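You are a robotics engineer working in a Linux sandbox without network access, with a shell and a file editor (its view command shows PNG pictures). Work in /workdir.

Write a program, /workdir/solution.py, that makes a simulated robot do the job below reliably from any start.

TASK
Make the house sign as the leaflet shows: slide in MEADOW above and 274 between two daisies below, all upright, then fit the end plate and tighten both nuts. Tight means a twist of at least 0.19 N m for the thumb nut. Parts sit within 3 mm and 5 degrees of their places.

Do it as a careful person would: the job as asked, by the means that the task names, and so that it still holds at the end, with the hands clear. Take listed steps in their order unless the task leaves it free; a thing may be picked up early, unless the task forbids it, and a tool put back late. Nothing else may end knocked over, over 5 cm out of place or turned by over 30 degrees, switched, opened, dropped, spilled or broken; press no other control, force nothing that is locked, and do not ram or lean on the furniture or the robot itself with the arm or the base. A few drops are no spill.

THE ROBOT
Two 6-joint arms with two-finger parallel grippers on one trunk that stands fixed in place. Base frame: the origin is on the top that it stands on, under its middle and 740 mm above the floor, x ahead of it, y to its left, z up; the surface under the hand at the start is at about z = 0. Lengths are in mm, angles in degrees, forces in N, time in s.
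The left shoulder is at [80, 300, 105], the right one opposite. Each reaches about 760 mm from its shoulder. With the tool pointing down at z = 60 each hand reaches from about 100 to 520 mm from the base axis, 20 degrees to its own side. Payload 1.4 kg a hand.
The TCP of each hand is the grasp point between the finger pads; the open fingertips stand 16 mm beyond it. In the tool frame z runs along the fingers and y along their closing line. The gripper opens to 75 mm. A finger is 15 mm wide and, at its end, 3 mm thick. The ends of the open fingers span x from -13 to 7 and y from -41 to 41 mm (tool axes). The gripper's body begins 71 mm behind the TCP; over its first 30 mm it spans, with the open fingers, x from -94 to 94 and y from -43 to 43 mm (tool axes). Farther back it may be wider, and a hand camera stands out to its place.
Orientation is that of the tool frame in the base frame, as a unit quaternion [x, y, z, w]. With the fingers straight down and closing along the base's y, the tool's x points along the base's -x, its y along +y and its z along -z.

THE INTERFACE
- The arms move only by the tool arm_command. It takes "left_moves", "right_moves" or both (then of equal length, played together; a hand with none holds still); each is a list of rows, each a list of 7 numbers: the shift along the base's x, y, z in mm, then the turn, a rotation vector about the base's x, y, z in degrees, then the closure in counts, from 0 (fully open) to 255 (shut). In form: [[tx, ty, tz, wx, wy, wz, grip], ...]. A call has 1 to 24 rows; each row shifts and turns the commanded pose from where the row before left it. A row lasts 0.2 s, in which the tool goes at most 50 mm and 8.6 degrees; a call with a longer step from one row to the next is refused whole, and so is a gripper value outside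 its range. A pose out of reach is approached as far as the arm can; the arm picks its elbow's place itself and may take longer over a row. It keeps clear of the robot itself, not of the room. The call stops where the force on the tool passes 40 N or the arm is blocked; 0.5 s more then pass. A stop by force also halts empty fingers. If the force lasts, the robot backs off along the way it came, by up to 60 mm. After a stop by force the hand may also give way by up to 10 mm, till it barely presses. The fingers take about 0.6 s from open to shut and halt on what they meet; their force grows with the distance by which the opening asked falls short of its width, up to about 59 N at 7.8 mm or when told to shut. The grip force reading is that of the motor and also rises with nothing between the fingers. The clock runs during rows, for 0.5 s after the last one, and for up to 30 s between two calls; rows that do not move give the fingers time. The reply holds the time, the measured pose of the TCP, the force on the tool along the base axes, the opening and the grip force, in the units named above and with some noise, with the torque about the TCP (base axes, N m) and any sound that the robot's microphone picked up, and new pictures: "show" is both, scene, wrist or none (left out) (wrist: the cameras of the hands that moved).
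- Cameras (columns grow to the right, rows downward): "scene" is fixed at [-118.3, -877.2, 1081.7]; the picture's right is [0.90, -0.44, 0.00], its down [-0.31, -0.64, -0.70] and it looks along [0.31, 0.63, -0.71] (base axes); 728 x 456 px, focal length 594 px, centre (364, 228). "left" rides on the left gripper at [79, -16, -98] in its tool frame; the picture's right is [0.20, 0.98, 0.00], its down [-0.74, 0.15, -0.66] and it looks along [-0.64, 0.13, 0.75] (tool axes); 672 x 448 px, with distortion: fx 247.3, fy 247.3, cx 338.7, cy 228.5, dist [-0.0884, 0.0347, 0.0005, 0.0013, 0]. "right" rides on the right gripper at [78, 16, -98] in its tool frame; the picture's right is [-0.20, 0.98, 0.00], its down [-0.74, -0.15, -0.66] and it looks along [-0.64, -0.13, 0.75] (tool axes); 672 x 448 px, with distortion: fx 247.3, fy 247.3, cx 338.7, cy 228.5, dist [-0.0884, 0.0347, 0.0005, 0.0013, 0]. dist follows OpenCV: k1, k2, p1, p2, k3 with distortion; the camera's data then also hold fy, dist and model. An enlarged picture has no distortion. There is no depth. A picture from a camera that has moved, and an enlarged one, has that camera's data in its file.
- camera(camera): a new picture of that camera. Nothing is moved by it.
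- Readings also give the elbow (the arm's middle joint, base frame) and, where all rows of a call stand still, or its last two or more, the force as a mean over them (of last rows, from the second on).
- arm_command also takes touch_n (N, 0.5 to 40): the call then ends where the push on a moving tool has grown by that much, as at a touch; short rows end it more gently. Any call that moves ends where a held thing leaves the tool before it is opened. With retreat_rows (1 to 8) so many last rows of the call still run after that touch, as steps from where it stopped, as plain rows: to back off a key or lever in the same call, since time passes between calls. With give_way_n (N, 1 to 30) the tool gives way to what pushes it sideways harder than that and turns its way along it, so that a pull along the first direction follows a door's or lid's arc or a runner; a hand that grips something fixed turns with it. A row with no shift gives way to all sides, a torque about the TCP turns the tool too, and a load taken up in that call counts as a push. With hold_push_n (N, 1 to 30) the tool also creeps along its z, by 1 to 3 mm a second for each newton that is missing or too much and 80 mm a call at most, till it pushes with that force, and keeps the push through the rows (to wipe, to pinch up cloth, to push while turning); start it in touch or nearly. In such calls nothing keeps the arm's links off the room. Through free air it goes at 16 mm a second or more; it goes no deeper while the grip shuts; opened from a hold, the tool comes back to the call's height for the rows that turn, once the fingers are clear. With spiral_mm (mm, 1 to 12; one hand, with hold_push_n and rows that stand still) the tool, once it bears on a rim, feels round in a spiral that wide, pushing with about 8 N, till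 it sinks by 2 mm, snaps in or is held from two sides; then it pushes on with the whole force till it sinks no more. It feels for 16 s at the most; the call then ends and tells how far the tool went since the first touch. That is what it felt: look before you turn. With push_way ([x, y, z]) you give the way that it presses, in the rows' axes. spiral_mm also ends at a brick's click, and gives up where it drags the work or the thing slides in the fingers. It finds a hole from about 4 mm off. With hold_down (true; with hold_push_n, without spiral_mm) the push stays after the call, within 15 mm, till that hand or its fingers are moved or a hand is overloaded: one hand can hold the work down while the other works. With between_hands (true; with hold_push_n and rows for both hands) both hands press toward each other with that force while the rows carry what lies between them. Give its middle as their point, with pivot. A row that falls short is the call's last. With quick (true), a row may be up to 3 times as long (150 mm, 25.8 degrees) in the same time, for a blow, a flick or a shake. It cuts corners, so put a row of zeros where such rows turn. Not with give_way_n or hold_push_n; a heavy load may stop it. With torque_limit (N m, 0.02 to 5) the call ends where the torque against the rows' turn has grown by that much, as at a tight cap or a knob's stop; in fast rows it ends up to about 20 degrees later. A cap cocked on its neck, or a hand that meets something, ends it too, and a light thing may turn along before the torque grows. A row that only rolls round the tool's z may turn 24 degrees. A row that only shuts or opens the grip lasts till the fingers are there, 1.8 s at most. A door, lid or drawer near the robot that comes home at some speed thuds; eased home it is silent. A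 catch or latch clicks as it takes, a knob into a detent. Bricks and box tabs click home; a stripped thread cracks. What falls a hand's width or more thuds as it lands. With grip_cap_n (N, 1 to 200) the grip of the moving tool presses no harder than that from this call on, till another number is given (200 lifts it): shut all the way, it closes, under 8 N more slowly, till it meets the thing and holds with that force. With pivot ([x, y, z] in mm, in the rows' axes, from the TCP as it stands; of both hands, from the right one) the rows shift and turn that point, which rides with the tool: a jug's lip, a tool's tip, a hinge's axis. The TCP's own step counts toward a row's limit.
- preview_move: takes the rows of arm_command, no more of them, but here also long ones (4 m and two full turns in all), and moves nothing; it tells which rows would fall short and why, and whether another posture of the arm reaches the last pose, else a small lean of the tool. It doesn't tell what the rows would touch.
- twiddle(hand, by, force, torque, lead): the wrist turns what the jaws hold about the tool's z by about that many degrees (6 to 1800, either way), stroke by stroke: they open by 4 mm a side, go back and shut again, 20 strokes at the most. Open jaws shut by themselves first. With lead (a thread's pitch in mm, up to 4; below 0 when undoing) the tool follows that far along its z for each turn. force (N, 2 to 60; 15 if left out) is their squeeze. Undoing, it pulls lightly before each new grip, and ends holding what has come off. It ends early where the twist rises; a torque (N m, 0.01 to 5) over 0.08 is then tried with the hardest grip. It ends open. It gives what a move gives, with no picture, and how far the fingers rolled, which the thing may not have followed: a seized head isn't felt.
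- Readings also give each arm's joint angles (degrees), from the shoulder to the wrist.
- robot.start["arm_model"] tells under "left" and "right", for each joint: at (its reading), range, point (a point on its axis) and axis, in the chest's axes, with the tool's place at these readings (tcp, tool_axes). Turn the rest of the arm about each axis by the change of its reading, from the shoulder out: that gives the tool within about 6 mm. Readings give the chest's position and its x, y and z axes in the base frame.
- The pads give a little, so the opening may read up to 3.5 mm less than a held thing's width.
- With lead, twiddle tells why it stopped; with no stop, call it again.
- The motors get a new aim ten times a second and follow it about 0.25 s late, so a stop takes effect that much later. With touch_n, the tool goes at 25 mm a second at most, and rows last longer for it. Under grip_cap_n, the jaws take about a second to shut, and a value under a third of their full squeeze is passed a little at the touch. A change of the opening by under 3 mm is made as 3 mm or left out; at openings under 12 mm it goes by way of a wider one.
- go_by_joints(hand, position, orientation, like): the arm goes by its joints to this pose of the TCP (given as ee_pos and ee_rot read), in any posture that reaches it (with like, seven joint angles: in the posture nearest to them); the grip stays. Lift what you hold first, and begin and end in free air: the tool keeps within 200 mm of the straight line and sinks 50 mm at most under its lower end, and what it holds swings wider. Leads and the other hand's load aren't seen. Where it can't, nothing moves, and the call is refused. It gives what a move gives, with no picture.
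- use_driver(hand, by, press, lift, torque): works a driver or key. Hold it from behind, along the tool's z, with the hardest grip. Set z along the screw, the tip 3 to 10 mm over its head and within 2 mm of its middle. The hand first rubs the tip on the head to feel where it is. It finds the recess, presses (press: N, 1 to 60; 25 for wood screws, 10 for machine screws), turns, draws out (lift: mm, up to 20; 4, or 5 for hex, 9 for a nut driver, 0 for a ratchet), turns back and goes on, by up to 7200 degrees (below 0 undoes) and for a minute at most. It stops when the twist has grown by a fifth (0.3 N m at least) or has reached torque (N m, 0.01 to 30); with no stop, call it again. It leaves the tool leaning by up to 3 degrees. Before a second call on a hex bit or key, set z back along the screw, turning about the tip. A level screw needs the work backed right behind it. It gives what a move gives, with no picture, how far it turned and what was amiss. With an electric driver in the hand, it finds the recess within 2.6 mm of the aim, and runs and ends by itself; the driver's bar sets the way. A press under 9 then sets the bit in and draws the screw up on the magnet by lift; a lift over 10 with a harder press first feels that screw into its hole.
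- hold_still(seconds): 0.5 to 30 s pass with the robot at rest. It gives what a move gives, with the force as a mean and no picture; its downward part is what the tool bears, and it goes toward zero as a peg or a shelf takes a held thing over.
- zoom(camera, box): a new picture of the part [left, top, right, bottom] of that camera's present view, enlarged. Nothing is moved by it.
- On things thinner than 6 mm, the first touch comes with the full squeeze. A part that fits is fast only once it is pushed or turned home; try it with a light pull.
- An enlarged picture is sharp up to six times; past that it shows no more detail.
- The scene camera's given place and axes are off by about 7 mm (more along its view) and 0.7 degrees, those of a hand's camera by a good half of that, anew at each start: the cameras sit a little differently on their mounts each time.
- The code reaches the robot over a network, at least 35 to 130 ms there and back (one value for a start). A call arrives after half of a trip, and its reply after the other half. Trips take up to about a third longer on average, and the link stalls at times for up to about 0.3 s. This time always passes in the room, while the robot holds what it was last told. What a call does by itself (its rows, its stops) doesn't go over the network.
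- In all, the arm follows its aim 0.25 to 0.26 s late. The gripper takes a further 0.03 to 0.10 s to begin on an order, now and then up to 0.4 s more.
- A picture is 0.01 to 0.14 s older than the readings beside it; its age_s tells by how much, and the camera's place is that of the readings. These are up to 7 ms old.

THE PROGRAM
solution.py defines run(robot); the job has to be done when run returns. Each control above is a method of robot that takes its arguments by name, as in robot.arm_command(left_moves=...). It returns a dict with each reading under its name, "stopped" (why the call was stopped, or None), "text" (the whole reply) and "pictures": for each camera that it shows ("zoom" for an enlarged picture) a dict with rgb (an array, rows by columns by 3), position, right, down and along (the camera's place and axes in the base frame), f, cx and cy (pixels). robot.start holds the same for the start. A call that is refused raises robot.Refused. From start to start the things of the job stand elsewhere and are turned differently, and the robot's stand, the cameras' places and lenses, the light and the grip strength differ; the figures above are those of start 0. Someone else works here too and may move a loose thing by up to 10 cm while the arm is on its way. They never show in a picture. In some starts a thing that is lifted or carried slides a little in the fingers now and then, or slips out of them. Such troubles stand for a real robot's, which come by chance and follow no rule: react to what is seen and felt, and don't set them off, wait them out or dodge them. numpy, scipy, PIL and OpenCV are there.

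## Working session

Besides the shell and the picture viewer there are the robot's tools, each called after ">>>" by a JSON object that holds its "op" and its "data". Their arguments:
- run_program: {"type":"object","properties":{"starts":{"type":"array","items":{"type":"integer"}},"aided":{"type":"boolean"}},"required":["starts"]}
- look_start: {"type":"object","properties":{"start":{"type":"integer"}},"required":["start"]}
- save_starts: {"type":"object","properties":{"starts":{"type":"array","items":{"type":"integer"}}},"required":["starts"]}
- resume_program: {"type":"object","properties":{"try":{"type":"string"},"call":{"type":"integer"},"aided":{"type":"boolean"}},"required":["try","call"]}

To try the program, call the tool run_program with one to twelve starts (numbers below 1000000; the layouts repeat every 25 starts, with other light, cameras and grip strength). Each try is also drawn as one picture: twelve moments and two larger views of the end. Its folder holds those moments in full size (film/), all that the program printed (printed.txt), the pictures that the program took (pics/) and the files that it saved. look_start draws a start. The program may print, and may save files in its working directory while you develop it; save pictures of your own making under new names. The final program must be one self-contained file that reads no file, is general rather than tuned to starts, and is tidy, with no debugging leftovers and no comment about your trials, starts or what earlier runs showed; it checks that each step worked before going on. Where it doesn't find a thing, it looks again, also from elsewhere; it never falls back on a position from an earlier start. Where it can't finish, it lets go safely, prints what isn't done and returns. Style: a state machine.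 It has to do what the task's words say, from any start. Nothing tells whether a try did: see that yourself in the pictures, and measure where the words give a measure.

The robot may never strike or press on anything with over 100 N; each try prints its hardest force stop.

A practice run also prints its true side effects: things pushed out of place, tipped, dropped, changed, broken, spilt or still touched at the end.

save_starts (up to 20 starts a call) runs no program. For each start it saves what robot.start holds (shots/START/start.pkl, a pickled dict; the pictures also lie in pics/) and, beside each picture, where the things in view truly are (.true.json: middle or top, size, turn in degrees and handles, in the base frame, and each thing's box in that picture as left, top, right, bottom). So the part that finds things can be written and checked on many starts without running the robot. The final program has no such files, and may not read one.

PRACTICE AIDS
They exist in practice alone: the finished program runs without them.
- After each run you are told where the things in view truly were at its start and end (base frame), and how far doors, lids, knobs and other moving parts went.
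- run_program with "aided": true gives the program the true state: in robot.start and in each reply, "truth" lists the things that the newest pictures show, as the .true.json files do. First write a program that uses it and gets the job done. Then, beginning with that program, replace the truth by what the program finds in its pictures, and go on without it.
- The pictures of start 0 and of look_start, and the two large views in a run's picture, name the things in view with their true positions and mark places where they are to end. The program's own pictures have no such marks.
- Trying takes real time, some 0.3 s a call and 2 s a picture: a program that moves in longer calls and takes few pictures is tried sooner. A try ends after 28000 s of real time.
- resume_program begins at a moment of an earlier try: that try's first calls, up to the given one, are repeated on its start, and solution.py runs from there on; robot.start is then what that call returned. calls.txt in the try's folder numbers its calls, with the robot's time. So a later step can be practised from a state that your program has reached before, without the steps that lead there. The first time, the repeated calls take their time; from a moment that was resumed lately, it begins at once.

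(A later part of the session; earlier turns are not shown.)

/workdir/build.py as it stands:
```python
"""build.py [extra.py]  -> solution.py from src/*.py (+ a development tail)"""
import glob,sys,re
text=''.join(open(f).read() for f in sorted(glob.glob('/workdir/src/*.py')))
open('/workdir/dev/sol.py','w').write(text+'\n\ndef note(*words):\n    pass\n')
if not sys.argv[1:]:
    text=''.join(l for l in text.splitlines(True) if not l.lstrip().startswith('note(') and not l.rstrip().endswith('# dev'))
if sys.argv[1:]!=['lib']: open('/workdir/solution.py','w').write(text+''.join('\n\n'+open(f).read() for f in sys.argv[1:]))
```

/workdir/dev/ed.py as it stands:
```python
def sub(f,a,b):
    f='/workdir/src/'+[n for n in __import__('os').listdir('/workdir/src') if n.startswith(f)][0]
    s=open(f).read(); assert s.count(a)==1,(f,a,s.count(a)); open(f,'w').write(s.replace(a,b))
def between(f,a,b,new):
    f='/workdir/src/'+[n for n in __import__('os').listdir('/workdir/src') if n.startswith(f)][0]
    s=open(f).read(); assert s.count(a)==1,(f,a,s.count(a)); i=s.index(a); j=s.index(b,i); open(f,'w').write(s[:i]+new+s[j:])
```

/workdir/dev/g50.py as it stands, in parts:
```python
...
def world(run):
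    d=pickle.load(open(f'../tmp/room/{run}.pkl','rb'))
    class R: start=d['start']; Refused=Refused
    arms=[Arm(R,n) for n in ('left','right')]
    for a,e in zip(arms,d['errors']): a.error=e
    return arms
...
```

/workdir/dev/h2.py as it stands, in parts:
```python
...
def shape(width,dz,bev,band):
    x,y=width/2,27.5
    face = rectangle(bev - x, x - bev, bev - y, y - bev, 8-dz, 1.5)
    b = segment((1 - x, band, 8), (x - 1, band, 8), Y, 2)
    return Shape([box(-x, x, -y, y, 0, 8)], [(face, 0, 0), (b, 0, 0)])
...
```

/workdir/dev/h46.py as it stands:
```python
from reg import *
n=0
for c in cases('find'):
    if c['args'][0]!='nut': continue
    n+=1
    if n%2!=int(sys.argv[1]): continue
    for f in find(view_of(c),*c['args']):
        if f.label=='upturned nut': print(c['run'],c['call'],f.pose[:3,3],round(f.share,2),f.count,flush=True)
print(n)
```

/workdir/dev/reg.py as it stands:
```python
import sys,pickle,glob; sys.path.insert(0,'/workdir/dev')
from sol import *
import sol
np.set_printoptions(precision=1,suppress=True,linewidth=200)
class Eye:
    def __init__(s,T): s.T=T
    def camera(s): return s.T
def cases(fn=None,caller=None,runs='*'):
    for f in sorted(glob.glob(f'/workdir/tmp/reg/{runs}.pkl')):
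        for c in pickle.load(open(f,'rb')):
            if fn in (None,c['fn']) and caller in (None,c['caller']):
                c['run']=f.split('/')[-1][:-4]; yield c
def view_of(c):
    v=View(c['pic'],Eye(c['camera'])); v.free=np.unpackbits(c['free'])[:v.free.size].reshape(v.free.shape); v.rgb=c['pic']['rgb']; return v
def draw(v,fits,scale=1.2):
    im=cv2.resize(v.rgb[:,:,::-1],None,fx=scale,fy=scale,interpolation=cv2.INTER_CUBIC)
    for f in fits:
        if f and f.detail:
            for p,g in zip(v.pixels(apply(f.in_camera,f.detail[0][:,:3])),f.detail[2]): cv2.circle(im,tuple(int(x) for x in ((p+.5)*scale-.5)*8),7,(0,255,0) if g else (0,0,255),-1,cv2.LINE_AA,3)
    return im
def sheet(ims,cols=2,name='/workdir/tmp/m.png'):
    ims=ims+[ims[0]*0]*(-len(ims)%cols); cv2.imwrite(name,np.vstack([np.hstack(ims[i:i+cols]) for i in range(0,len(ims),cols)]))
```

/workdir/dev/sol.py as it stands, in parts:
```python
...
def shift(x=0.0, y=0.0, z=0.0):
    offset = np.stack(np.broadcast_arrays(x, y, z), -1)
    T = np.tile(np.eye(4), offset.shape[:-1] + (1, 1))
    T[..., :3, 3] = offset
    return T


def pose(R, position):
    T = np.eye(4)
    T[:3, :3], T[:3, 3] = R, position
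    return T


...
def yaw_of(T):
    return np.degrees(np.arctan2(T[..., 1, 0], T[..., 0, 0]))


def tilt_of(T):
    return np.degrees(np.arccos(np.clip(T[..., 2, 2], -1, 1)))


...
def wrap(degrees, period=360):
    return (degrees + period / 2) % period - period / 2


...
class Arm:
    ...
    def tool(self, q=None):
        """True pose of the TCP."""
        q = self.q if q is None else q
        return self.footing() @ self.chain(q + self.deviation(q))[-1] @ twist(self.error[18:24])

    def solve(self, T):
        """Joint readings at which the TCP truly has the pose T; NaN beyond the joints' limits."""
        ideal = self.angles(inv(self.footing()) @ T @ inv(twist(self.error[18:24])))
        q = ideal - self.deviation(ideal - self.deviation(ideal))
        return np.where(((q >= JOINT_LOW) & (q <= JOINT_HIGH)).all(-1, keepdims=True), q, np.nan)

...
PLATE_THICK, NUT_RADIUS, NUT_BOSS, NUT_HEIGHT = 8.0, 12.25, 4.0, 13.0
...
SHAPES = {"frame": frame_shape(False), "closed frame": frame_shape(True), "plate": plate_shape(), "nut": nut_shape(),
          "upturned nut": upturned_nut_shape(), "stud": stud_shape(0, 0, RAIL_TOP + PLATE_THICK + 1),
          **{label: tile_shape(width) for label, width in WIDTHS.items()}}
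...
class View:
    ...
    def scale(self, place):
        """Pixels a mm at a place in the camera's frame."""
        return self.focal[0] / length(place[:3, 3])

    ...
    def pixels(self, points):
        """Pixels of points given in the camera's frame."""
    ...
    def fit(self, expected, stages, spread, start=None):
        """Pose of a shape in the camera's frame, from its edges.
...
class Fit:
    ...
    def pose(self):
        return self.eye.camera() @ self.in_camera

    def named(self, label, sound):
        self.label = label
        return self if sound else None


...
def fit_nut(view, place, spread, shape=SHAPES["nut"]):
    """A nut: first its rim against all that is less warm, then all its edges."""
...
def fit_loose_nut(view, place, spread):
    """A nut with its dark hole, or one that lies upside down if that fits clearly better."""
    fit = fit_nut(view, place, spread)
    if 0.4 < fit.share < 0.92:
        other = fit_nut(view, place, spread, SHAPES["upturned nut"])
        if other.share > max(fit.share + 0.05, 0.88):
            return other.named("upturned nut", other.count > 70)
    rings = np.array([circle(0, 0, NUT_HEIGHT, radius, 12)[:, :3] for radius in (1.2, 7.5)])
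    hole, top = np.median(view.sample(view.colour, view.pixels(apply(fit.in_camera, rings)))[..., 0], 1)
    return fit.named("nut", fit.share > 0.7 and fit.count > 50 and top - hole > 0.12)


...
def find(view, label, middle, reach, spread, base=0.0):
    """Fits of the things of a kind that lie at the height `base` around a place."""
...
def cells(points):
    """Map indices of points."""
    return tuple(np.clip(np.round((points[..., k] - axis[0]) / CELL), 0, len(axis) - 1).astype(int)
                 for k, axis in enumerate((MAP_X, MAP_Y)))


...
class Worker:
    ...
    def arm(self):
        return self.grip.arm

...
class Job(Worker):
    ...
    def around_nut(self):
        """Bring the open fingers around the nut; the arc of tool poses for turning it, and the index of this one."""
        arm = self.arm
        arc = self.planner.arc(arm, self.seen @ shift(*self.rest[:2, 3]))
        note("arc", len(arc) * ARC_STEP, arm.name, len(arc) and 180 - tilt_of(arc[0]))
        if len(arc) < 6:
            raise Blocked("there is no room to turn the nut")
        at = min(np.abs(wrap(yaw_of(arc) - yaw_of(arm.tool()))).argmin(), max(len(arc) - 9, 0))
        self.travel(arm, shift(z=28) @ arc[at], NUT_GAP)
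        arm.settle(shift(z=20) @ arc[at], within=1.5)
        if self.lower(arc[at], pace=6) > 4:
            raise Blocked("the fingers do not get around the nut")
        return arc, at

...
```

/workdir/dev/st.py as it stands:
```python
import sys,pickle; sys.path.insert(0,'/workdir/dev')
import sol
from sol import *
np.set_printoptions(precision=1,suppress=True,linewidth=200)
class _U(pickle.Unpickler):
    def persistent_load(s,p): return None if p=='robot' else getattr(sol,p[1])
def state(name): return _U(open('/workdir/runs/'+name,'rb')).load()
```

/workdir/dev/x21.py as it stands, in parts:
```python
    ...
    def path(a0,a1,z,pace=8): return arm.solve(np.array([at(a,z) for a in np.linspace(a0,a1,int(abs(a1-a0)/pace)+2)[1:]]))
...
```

```bash
cd /workdir; cat > tmp/e1.py <<'EOF'
import sys
sys.path.insert(0,'/workdir/dev')
from ed import *
sub('e', '''        other = fit_nut(view, place, spread, SHAPES["upturned nut"])''', '''        other = fit_nut(view, fit.in_camera @ shift(z=NUT_BOSS), spread, SHAPES["upturned nut"])''')
EOF
python tmp/e1.py; python build.py lib; sed -n 415,570p runs/042_start55/log.txt | grep -v "^stroke\|^twist\|^gap 2[23]\...\? 24.50$\|^around v[0-9]*$" | cut -c1-150; cd dev; (python h46.py 0 & python h46.py 1; wait)
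```

```text
measure v093 0.96/152
at [-0.7  2.5  0.6  0.   0.   0.3]
-- grasp plate #570 762s
lowered [-1.2  0.7 -1.6] 0.20 [-4.4, 1.3, 0.4]
gap 13.60 14
-- carry plate #575 766s
to True [131.    0.   17.7] 180.00
-- lay_plate plate #576 769s
hold v094 0.86/89 [-0.4  2.   0.3 -0.3 -0.1  0.1]
frame v095 0.76/256 [-0.  -0.7  0.   0.1  0.1 -0. ]
over [ 0.7 -0.4  0.1] 0.18
lowered [ 1.2 -1.9  6.9] 0.38 [-0.2, 0.3, 4.3]
lowered [ 1.9 -0.7  6.7] 0.52 [1.5, -2.1, 5.6]
lowered [ 1.9 -0.1  6.8] 0.69 [0.4, -0.6, 5.6]
SETBACK the end plate does not go onto the studs
-- recover plate #588 797s
-- choose plate #591 801s
-- carry plate #591 801s
to True [131.    0.   17.7] 180.00
-- lay_plate plate #591 801s
hold v096 0.79/97 [-0.3 -1.4 -3.3  4.7  0.  -0.3]
frame v097 0.77/257 [-1.  -0.1 -0.  -0.1  0.1  0.2]
over [-0.8  0.3 -0.6] 0.34
lowered [ 0.   0.1 -0.3] 0.18 [0.1, -1.2, 0.4]
lowered [0.1 0.7 2.9] 0.38 [1.2, -0.8, 1.4]
-- check_plate plate #603 817s
frame v098 0.77/263 [-0.8  0.1 -1.1 -0.1  0.1  0.2]
inspect v099 0.86/116 [ 131.1    0.1   21.2  -13.5    1.1 -179.4] left 0
-- take_again plate #606 820s
-- choose plate #606 820s
grip left 14 0 0.08 [339.5  28.7  20.1]
-- approach plate #606 820s
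measure v100 0.89/121
at [-0.1  0.8  2.4  0.3  0.7 -0.2]
-- grasp plate #608 823s
lowered [ 0.2 -0.   1.4] 0.26 [0.8, -1.3, 0.9]
gap 13.60 14
-- carry plate #613 828s
to True [131.    0.   17.7] 180.00
-- lay_plate plate #614 830s
hold v101 0.89/92 [-0.2 -0.  -2.6  0.6  0.   0. ]
frame v102 0.77/258 [-0.3  1.2  0.2  0.1  0.   0.2]
over [-0.2 -0.  -0.3] 0.19
lowered [-0.5 -0.4 -1.5] 0.22 [0.0, 0.3, -1.4]
lowered [-0.4  0.8  2. ] 0.75 [-0.3, -0.5, 1.3]
-- check_plate plate #624 844s
frame v103 0.75/259 [-0.5  0.6  0.  -0.   0.   0.2]
inspect v104 0.86/119 [ 131.5   -0.3   18.7   -0.4    0.8 -179.8] left 0
-- advance plate #627 847s
-- choose nut #627 847s
grip left 24.50 0 1.02 [458.7 407.1   0. ]
-- approach nut #627 849s
measure v105 0.97/93
at [-0.9  0.9  0.2  0.   0.   0. ]
-- grasp nut #630 853s
lowered [-0.8 -0.9 -0.1] 0.07 [0.3, -0.3, 1.0]
-- carry nut #635 858s
to True [131.   67.4  38. ] -150.00
SETBACK the left arm stopped: stopped in row 4 (left hand): the held thing left the tool; the commanded pose is now the measured one
-- recover nut #636 859s
-- choose nut #638 860s
grip left 24.50 0 3.09 [462.5   0.    0. ]
-- approach nut #638 862s
measure v106 0.90/80 0.90/80
at [-1.1 -1.3  1.6  0.   0.  -0. ]
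-- grasp nut #643 868s
lowered [-0.5  1.1 -1.2] 0.20 [4.2, -3.9, 0.6]
-- carry nut #649 872s
to True [131.   67.4  38. ] 60.00
-- set_nut nut #650 876s
hold v107 0.95/57 [ 0.3  1.3  1.4 -0.3 -0.4  0. ]
frame v108 0.98/264 [ 1.5  0.7  0.6  0.3 -0.1 -0.1]
stud v109 None None
SETBACK the stud is not seen
-- recover nut #652 877s
-- choose nut #654 879s
-- carry nut #654 879s
to True [131.   67.4  38. ] 90.00
-- set_nut nut #655 882s
hold v110 0.93/55 [ 0.2  0.3  0.4 -0.2 -0.5  0. ]
frame v111 0.99/265 [ 0.1 -0.2 -0.4  0.3  0.   0.2]
stud v112 1.00/29 [130.5  67.5  -0. ]
over [-0.5  0.4 -1.8] 0.07
lowered [-0.2  0.5  7.5] 0.18 [1.0, -1.9, 6.6]
lowered [ 0.1 -0.4  2.9] 0.38 [1.7, -2.1, 0.7]
-- check_nut nut #667 902s
frame v113 0.96/242 [-0.5  1.4  0.2  0.3 -0.2  0.4]
inspect v114 0.96/93 [130.8  66.8  32.3   0.   -0.1  90. ] left 0
-- turn_nut nut #670 905s
arc 217.50 left 0.00
lowered [-0.5  0.4  1.5] 0.19 [2.5, -1.9, 0.5]
-- check_nut nut #721 1009s
frame v115 0.98/245 [-0.   1.4  0.5 -0.  -0.   0.1]
inspect v116 0.99/95 [131.1  66.9  26.5   0.2  -0.   -0. ] right 0
-- tighten_nut nut #727 1016s
arc 217.50 right 15.00
SETBACK a pose is beyond the right arm's reach
-- recover nut #727 1016s
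-- choose nut #729 1017s
-- check_nut nut #729 1017s
frame v117 0.95/233 [ 0.5  1.5  0.8  0.  -0.1  0.1]
inspect v118 1.00/96 [131.   66.9  26.4   0.2  -0.1  -0. ] right 0
-- tighten_nut nut #732 1019s
arc 202.50 right 15.00
SETBACK a pose is beyond the right arm's reach
-- recover nut #732 1019s
-- choose nut #734 1020s
-- check_nut nut #734 1020s
frame v119 0.97/236 [ 0.4  0.9  0.5 -0.  -0.1  0. ]
inspect v120 1.00/96 [131.   67.1  26.4   0.2  -0.1  -0. ] right 0
-- tighten_nut nut #737 1022s
arc 187.50 right 15.00
lowered [-1.2  1.1  0. ] 0.19 [2.7, 3.3, 0.2]
-- check_nut nut #753 1039s
frame v121 0.98/249 [ 0.5  0.7  0.6  0.  -0.1  0.1]
inspect v122 1.00/97 [131.   67.1  26.4   0.1  -0.   -0. ] right 0
-- advance nut #756 1041s
-- choose nut #756 1042s
-- search nut #756 1042s
035_start29 694 [270.1 172.2  29.9] 1.0 80
035_start29 797 [602.7 447.   20.9] 0.88 84
035_start29 798 [600.5 448.2  21.8] 0.94 87
035_start29 845 [264.9 784.1   1.4] 0.93 87
035_start29 845 [411.9 848.2   9.5] 0.9 84
035_start29 839 [446.7 733.2  10.3] 0.99 94
035_start29 880 [630.1 466.2   0.8] 0.91 85
035_start29 863 [393.7 696.5  24.4] 0.92 86
035_start29 864 [394.  697.8  23.8] 0.91 85
035_start29 898 [265.6 764.6  17.7] 0.9 82
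042_start52 773 [414.  329.9   0.9] 0.95 97
042_start52 803 [269.  -28.6  27.7] 0.99 103
042_start52 765 [414.  330.9  -0.2] 1.0 103
042_start52 769 [413.1 330.3   1. ] 1.0 104
042_start52 771 [415.3 329.    1.2] 0.99 100
680
680
```

```bash
cd /workdir; cat > tmp/e1.py <<'EOF'
import sys
sys.path.insert(0,'/workdir/dev')
from ed import *
sub('i', '''        at = min(np.abs(wrap(yaw_of(arc) - yaw_of(arm.tool()))).argmin(), max(len(arc) - 9, 0))
''', '''        late, beyond = np.arange(len(arc)) - max(len(arc) - 9, 0), np.isnan(arm.solve(shift(z=28) @ arc)[:, 0])
        at = (np.abs(wrap(yaw_of(arc) - yaw_of(arm.tool()))) + 100 * late.clip(0) + 2000 * beyond).argmin()
''')
EOF
python tmp/e1.py; python build.py lib; cd dev; cat > h46.py <<'EOF'
from reg import *
from st import state
j=state('035_start29/state_662.pkl'); ims=[]
for c in cases('find',runs='035_start29'):
    if c['args'][0]!='nut' or c['call'] not in (694,797,798,845,839,880,863,864,898): continue
    v=view_of(c)
    for f in find(v,*c['args']):
        if f.label=='upturned nut':
            print(c['run'],c['call'],f.pose[:3,3],round(f.share,2),f.count,'tilt',round(tilt_of(f.pose)),'h',j.world.room.heights[cells(f.pose[:3,3])],'scale',round(v.scale(f.in_camera),2),flush=True)
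            uv=v.pixels(f.in_camera[:3,3]); r=int(30*v.scale(f.in_camera))
            ims.append(cv2.resize(cv2.getRectSubPix(v.rgb[:,:,::-1].copy(),(2*r,2*r),tuple(uv)),(136,136),interpolation=cv2.INTER_CUBIC))
a=np.hstack(ims); b=cv2.resize(cv2.imread('/workdir/runs/042_start55/dbg/v095_frame.jpg'),None,fx=.9,fy=.9)
W=max(a.shape[1],b.shape[1]); cv2.imwrite('/workdir/tmp/m.png',np.vstack([np.pad(x,((0,0),(0,W-x.shape[1]),(0,0))) for x in (a,b)]))
EOF
python h46.py
```

```text
035_start29 694 [270.1 172.2  29.9] 1.0 80 tilt 6 h 0.0 scale 1.83
035_start29 797 [602.7 447.   20.9] 0.88 84 tilt 17 h 270.0 scale 1.18
035_start29 798 [600.5 448.2  21.8] 0.94 87 tilt 15 h 255.0 scale 1.43
035_start29 839 [446.7 733.2  10.3] 0.99 94 tilt 20 h 0.0 scale 1.08
035_start29 845 [264.9 784.1   1.4] 0.93 87 tilt 27 h 195.0 scale 0.92
035_start29 845 [411.9 848.2   9.5] 0.9 84 tilt 19 h 390.0 scale 0.74
035_start29 863 [393.7 696.5  24.4] 0.92 86 tilt 13 h 0.0 scale 1.44
035_start29 864 [394.  697.8  23.8] 0.91 85 tilt 14 h 0.0 scale 2.91
035_start29 880 [630.1 466.2   0.8] 0.91 85 tilt 19 h 255.0 scale 0.83
035_start29 898 [265.6 764.6  17.7] 0.9 82 tilt 3 h 135.0 scale 1.16
```

View /workdir/tmp/m.png

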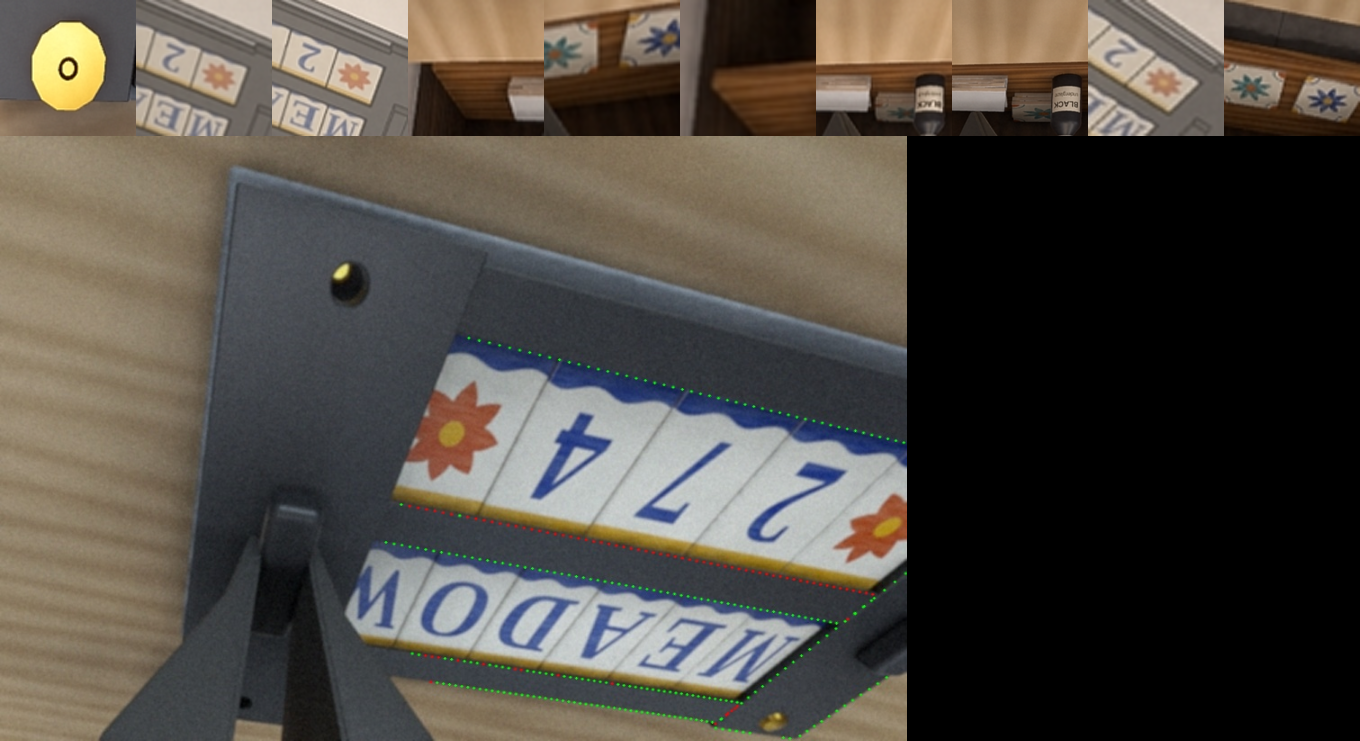

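```bash
cd /workdir; cat > tmp/e1.py <<'EOF'
import sys
sys.path.insert(0,'/workdir/dev')
from ed import *
sub('e', '''    if 0.4 < fit.share < 0.92:''', '''    if 0.7 < fit.share < 0.92:''')
sub('e', '''other.named("upturned nut", other.count > 70)''', '''other.named("upturned nut", other.count > 70 and tilt_of(other.pose) < 10)''')
EOF
python tmp/e1.py; python build.py lib; for f in runs/0{3[1-5],4[12]}*/log.txt; do awk -v f=$(basename $(dirname $f)) '/^-- /{s=$2" "$3} /^frame v/{split($3,a,"/"); if(a[1]<0.83||$3=="None") {n[s]++; if(!(s in m)||a[1]<m[s])m[s]=a[1]}} END{for(k in n) print f,k,n[k],m[k]}' $f; done; cd dev; cat > h46.py <<'EOF'
from reg import *
n=0
for c in cases('find'):
    if c['args'][0]!='nut': continue
    n+=1
    if n%2!=int(sys.argv[1]): continue
    for f in find(view_of(c),*c['args']):
        if f.label=='upturned nut': print(c['run'],c['call'],f.pose[:3,3],round(f.share,2),f.count,flush=True)
EOF
(python h46.py 0 & python h46.py 1; wait)
```

```text
031_start26 lay_tile daisy 1 None
033_start13 check_plate plate 1 0.79
035_start45 set_nut nut 1 0.82
042_start55 check_tile A 1 0.81
042_start55 check_plate plate 2 0.75
042_start55 check_tile O 1 0.79
042_start55 lay_plate plate 3 0.76
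042_start55 check_tile E 1 0.81
042_start55 check_tile W 1 0.80
035_start29 898 [265.6 764.6  17.7] 0.9 82
042_start52 773 [414.  329.9   0.9] 0.95 97
042_start52 803 [269.  -28.6  27.7] 0.99 103
042_start52 765 [414.  330.9  -0.2] 1.0 103
042_start52 769 [413.1 330.3   1. ] 1.0 104
042_start52 771 [415.3 329.    1.2] 0.99 100
```

```bash
cd /workdir && echo '{}' > dev/cfg.json && python build.py dev/tail.py && wc -l src/*.py solution.py && ls runs | tail -10
```

```text
   107 src/a_math.py
   239 src/b_arm.py
   176 src/c_shapes.py
   178 src/d_view.py
   327 src/e_find.py
   361 src/f_world.py
   392 src/g_plan.py
   208 src/h_work.py
   457 src/i_job.py
  2503 solution.py
  4948 total
041_start60
041_start63
041_start70
041_start87
042_start52
042_start55
042_start68
042_start75
042_start85
043_start52
```

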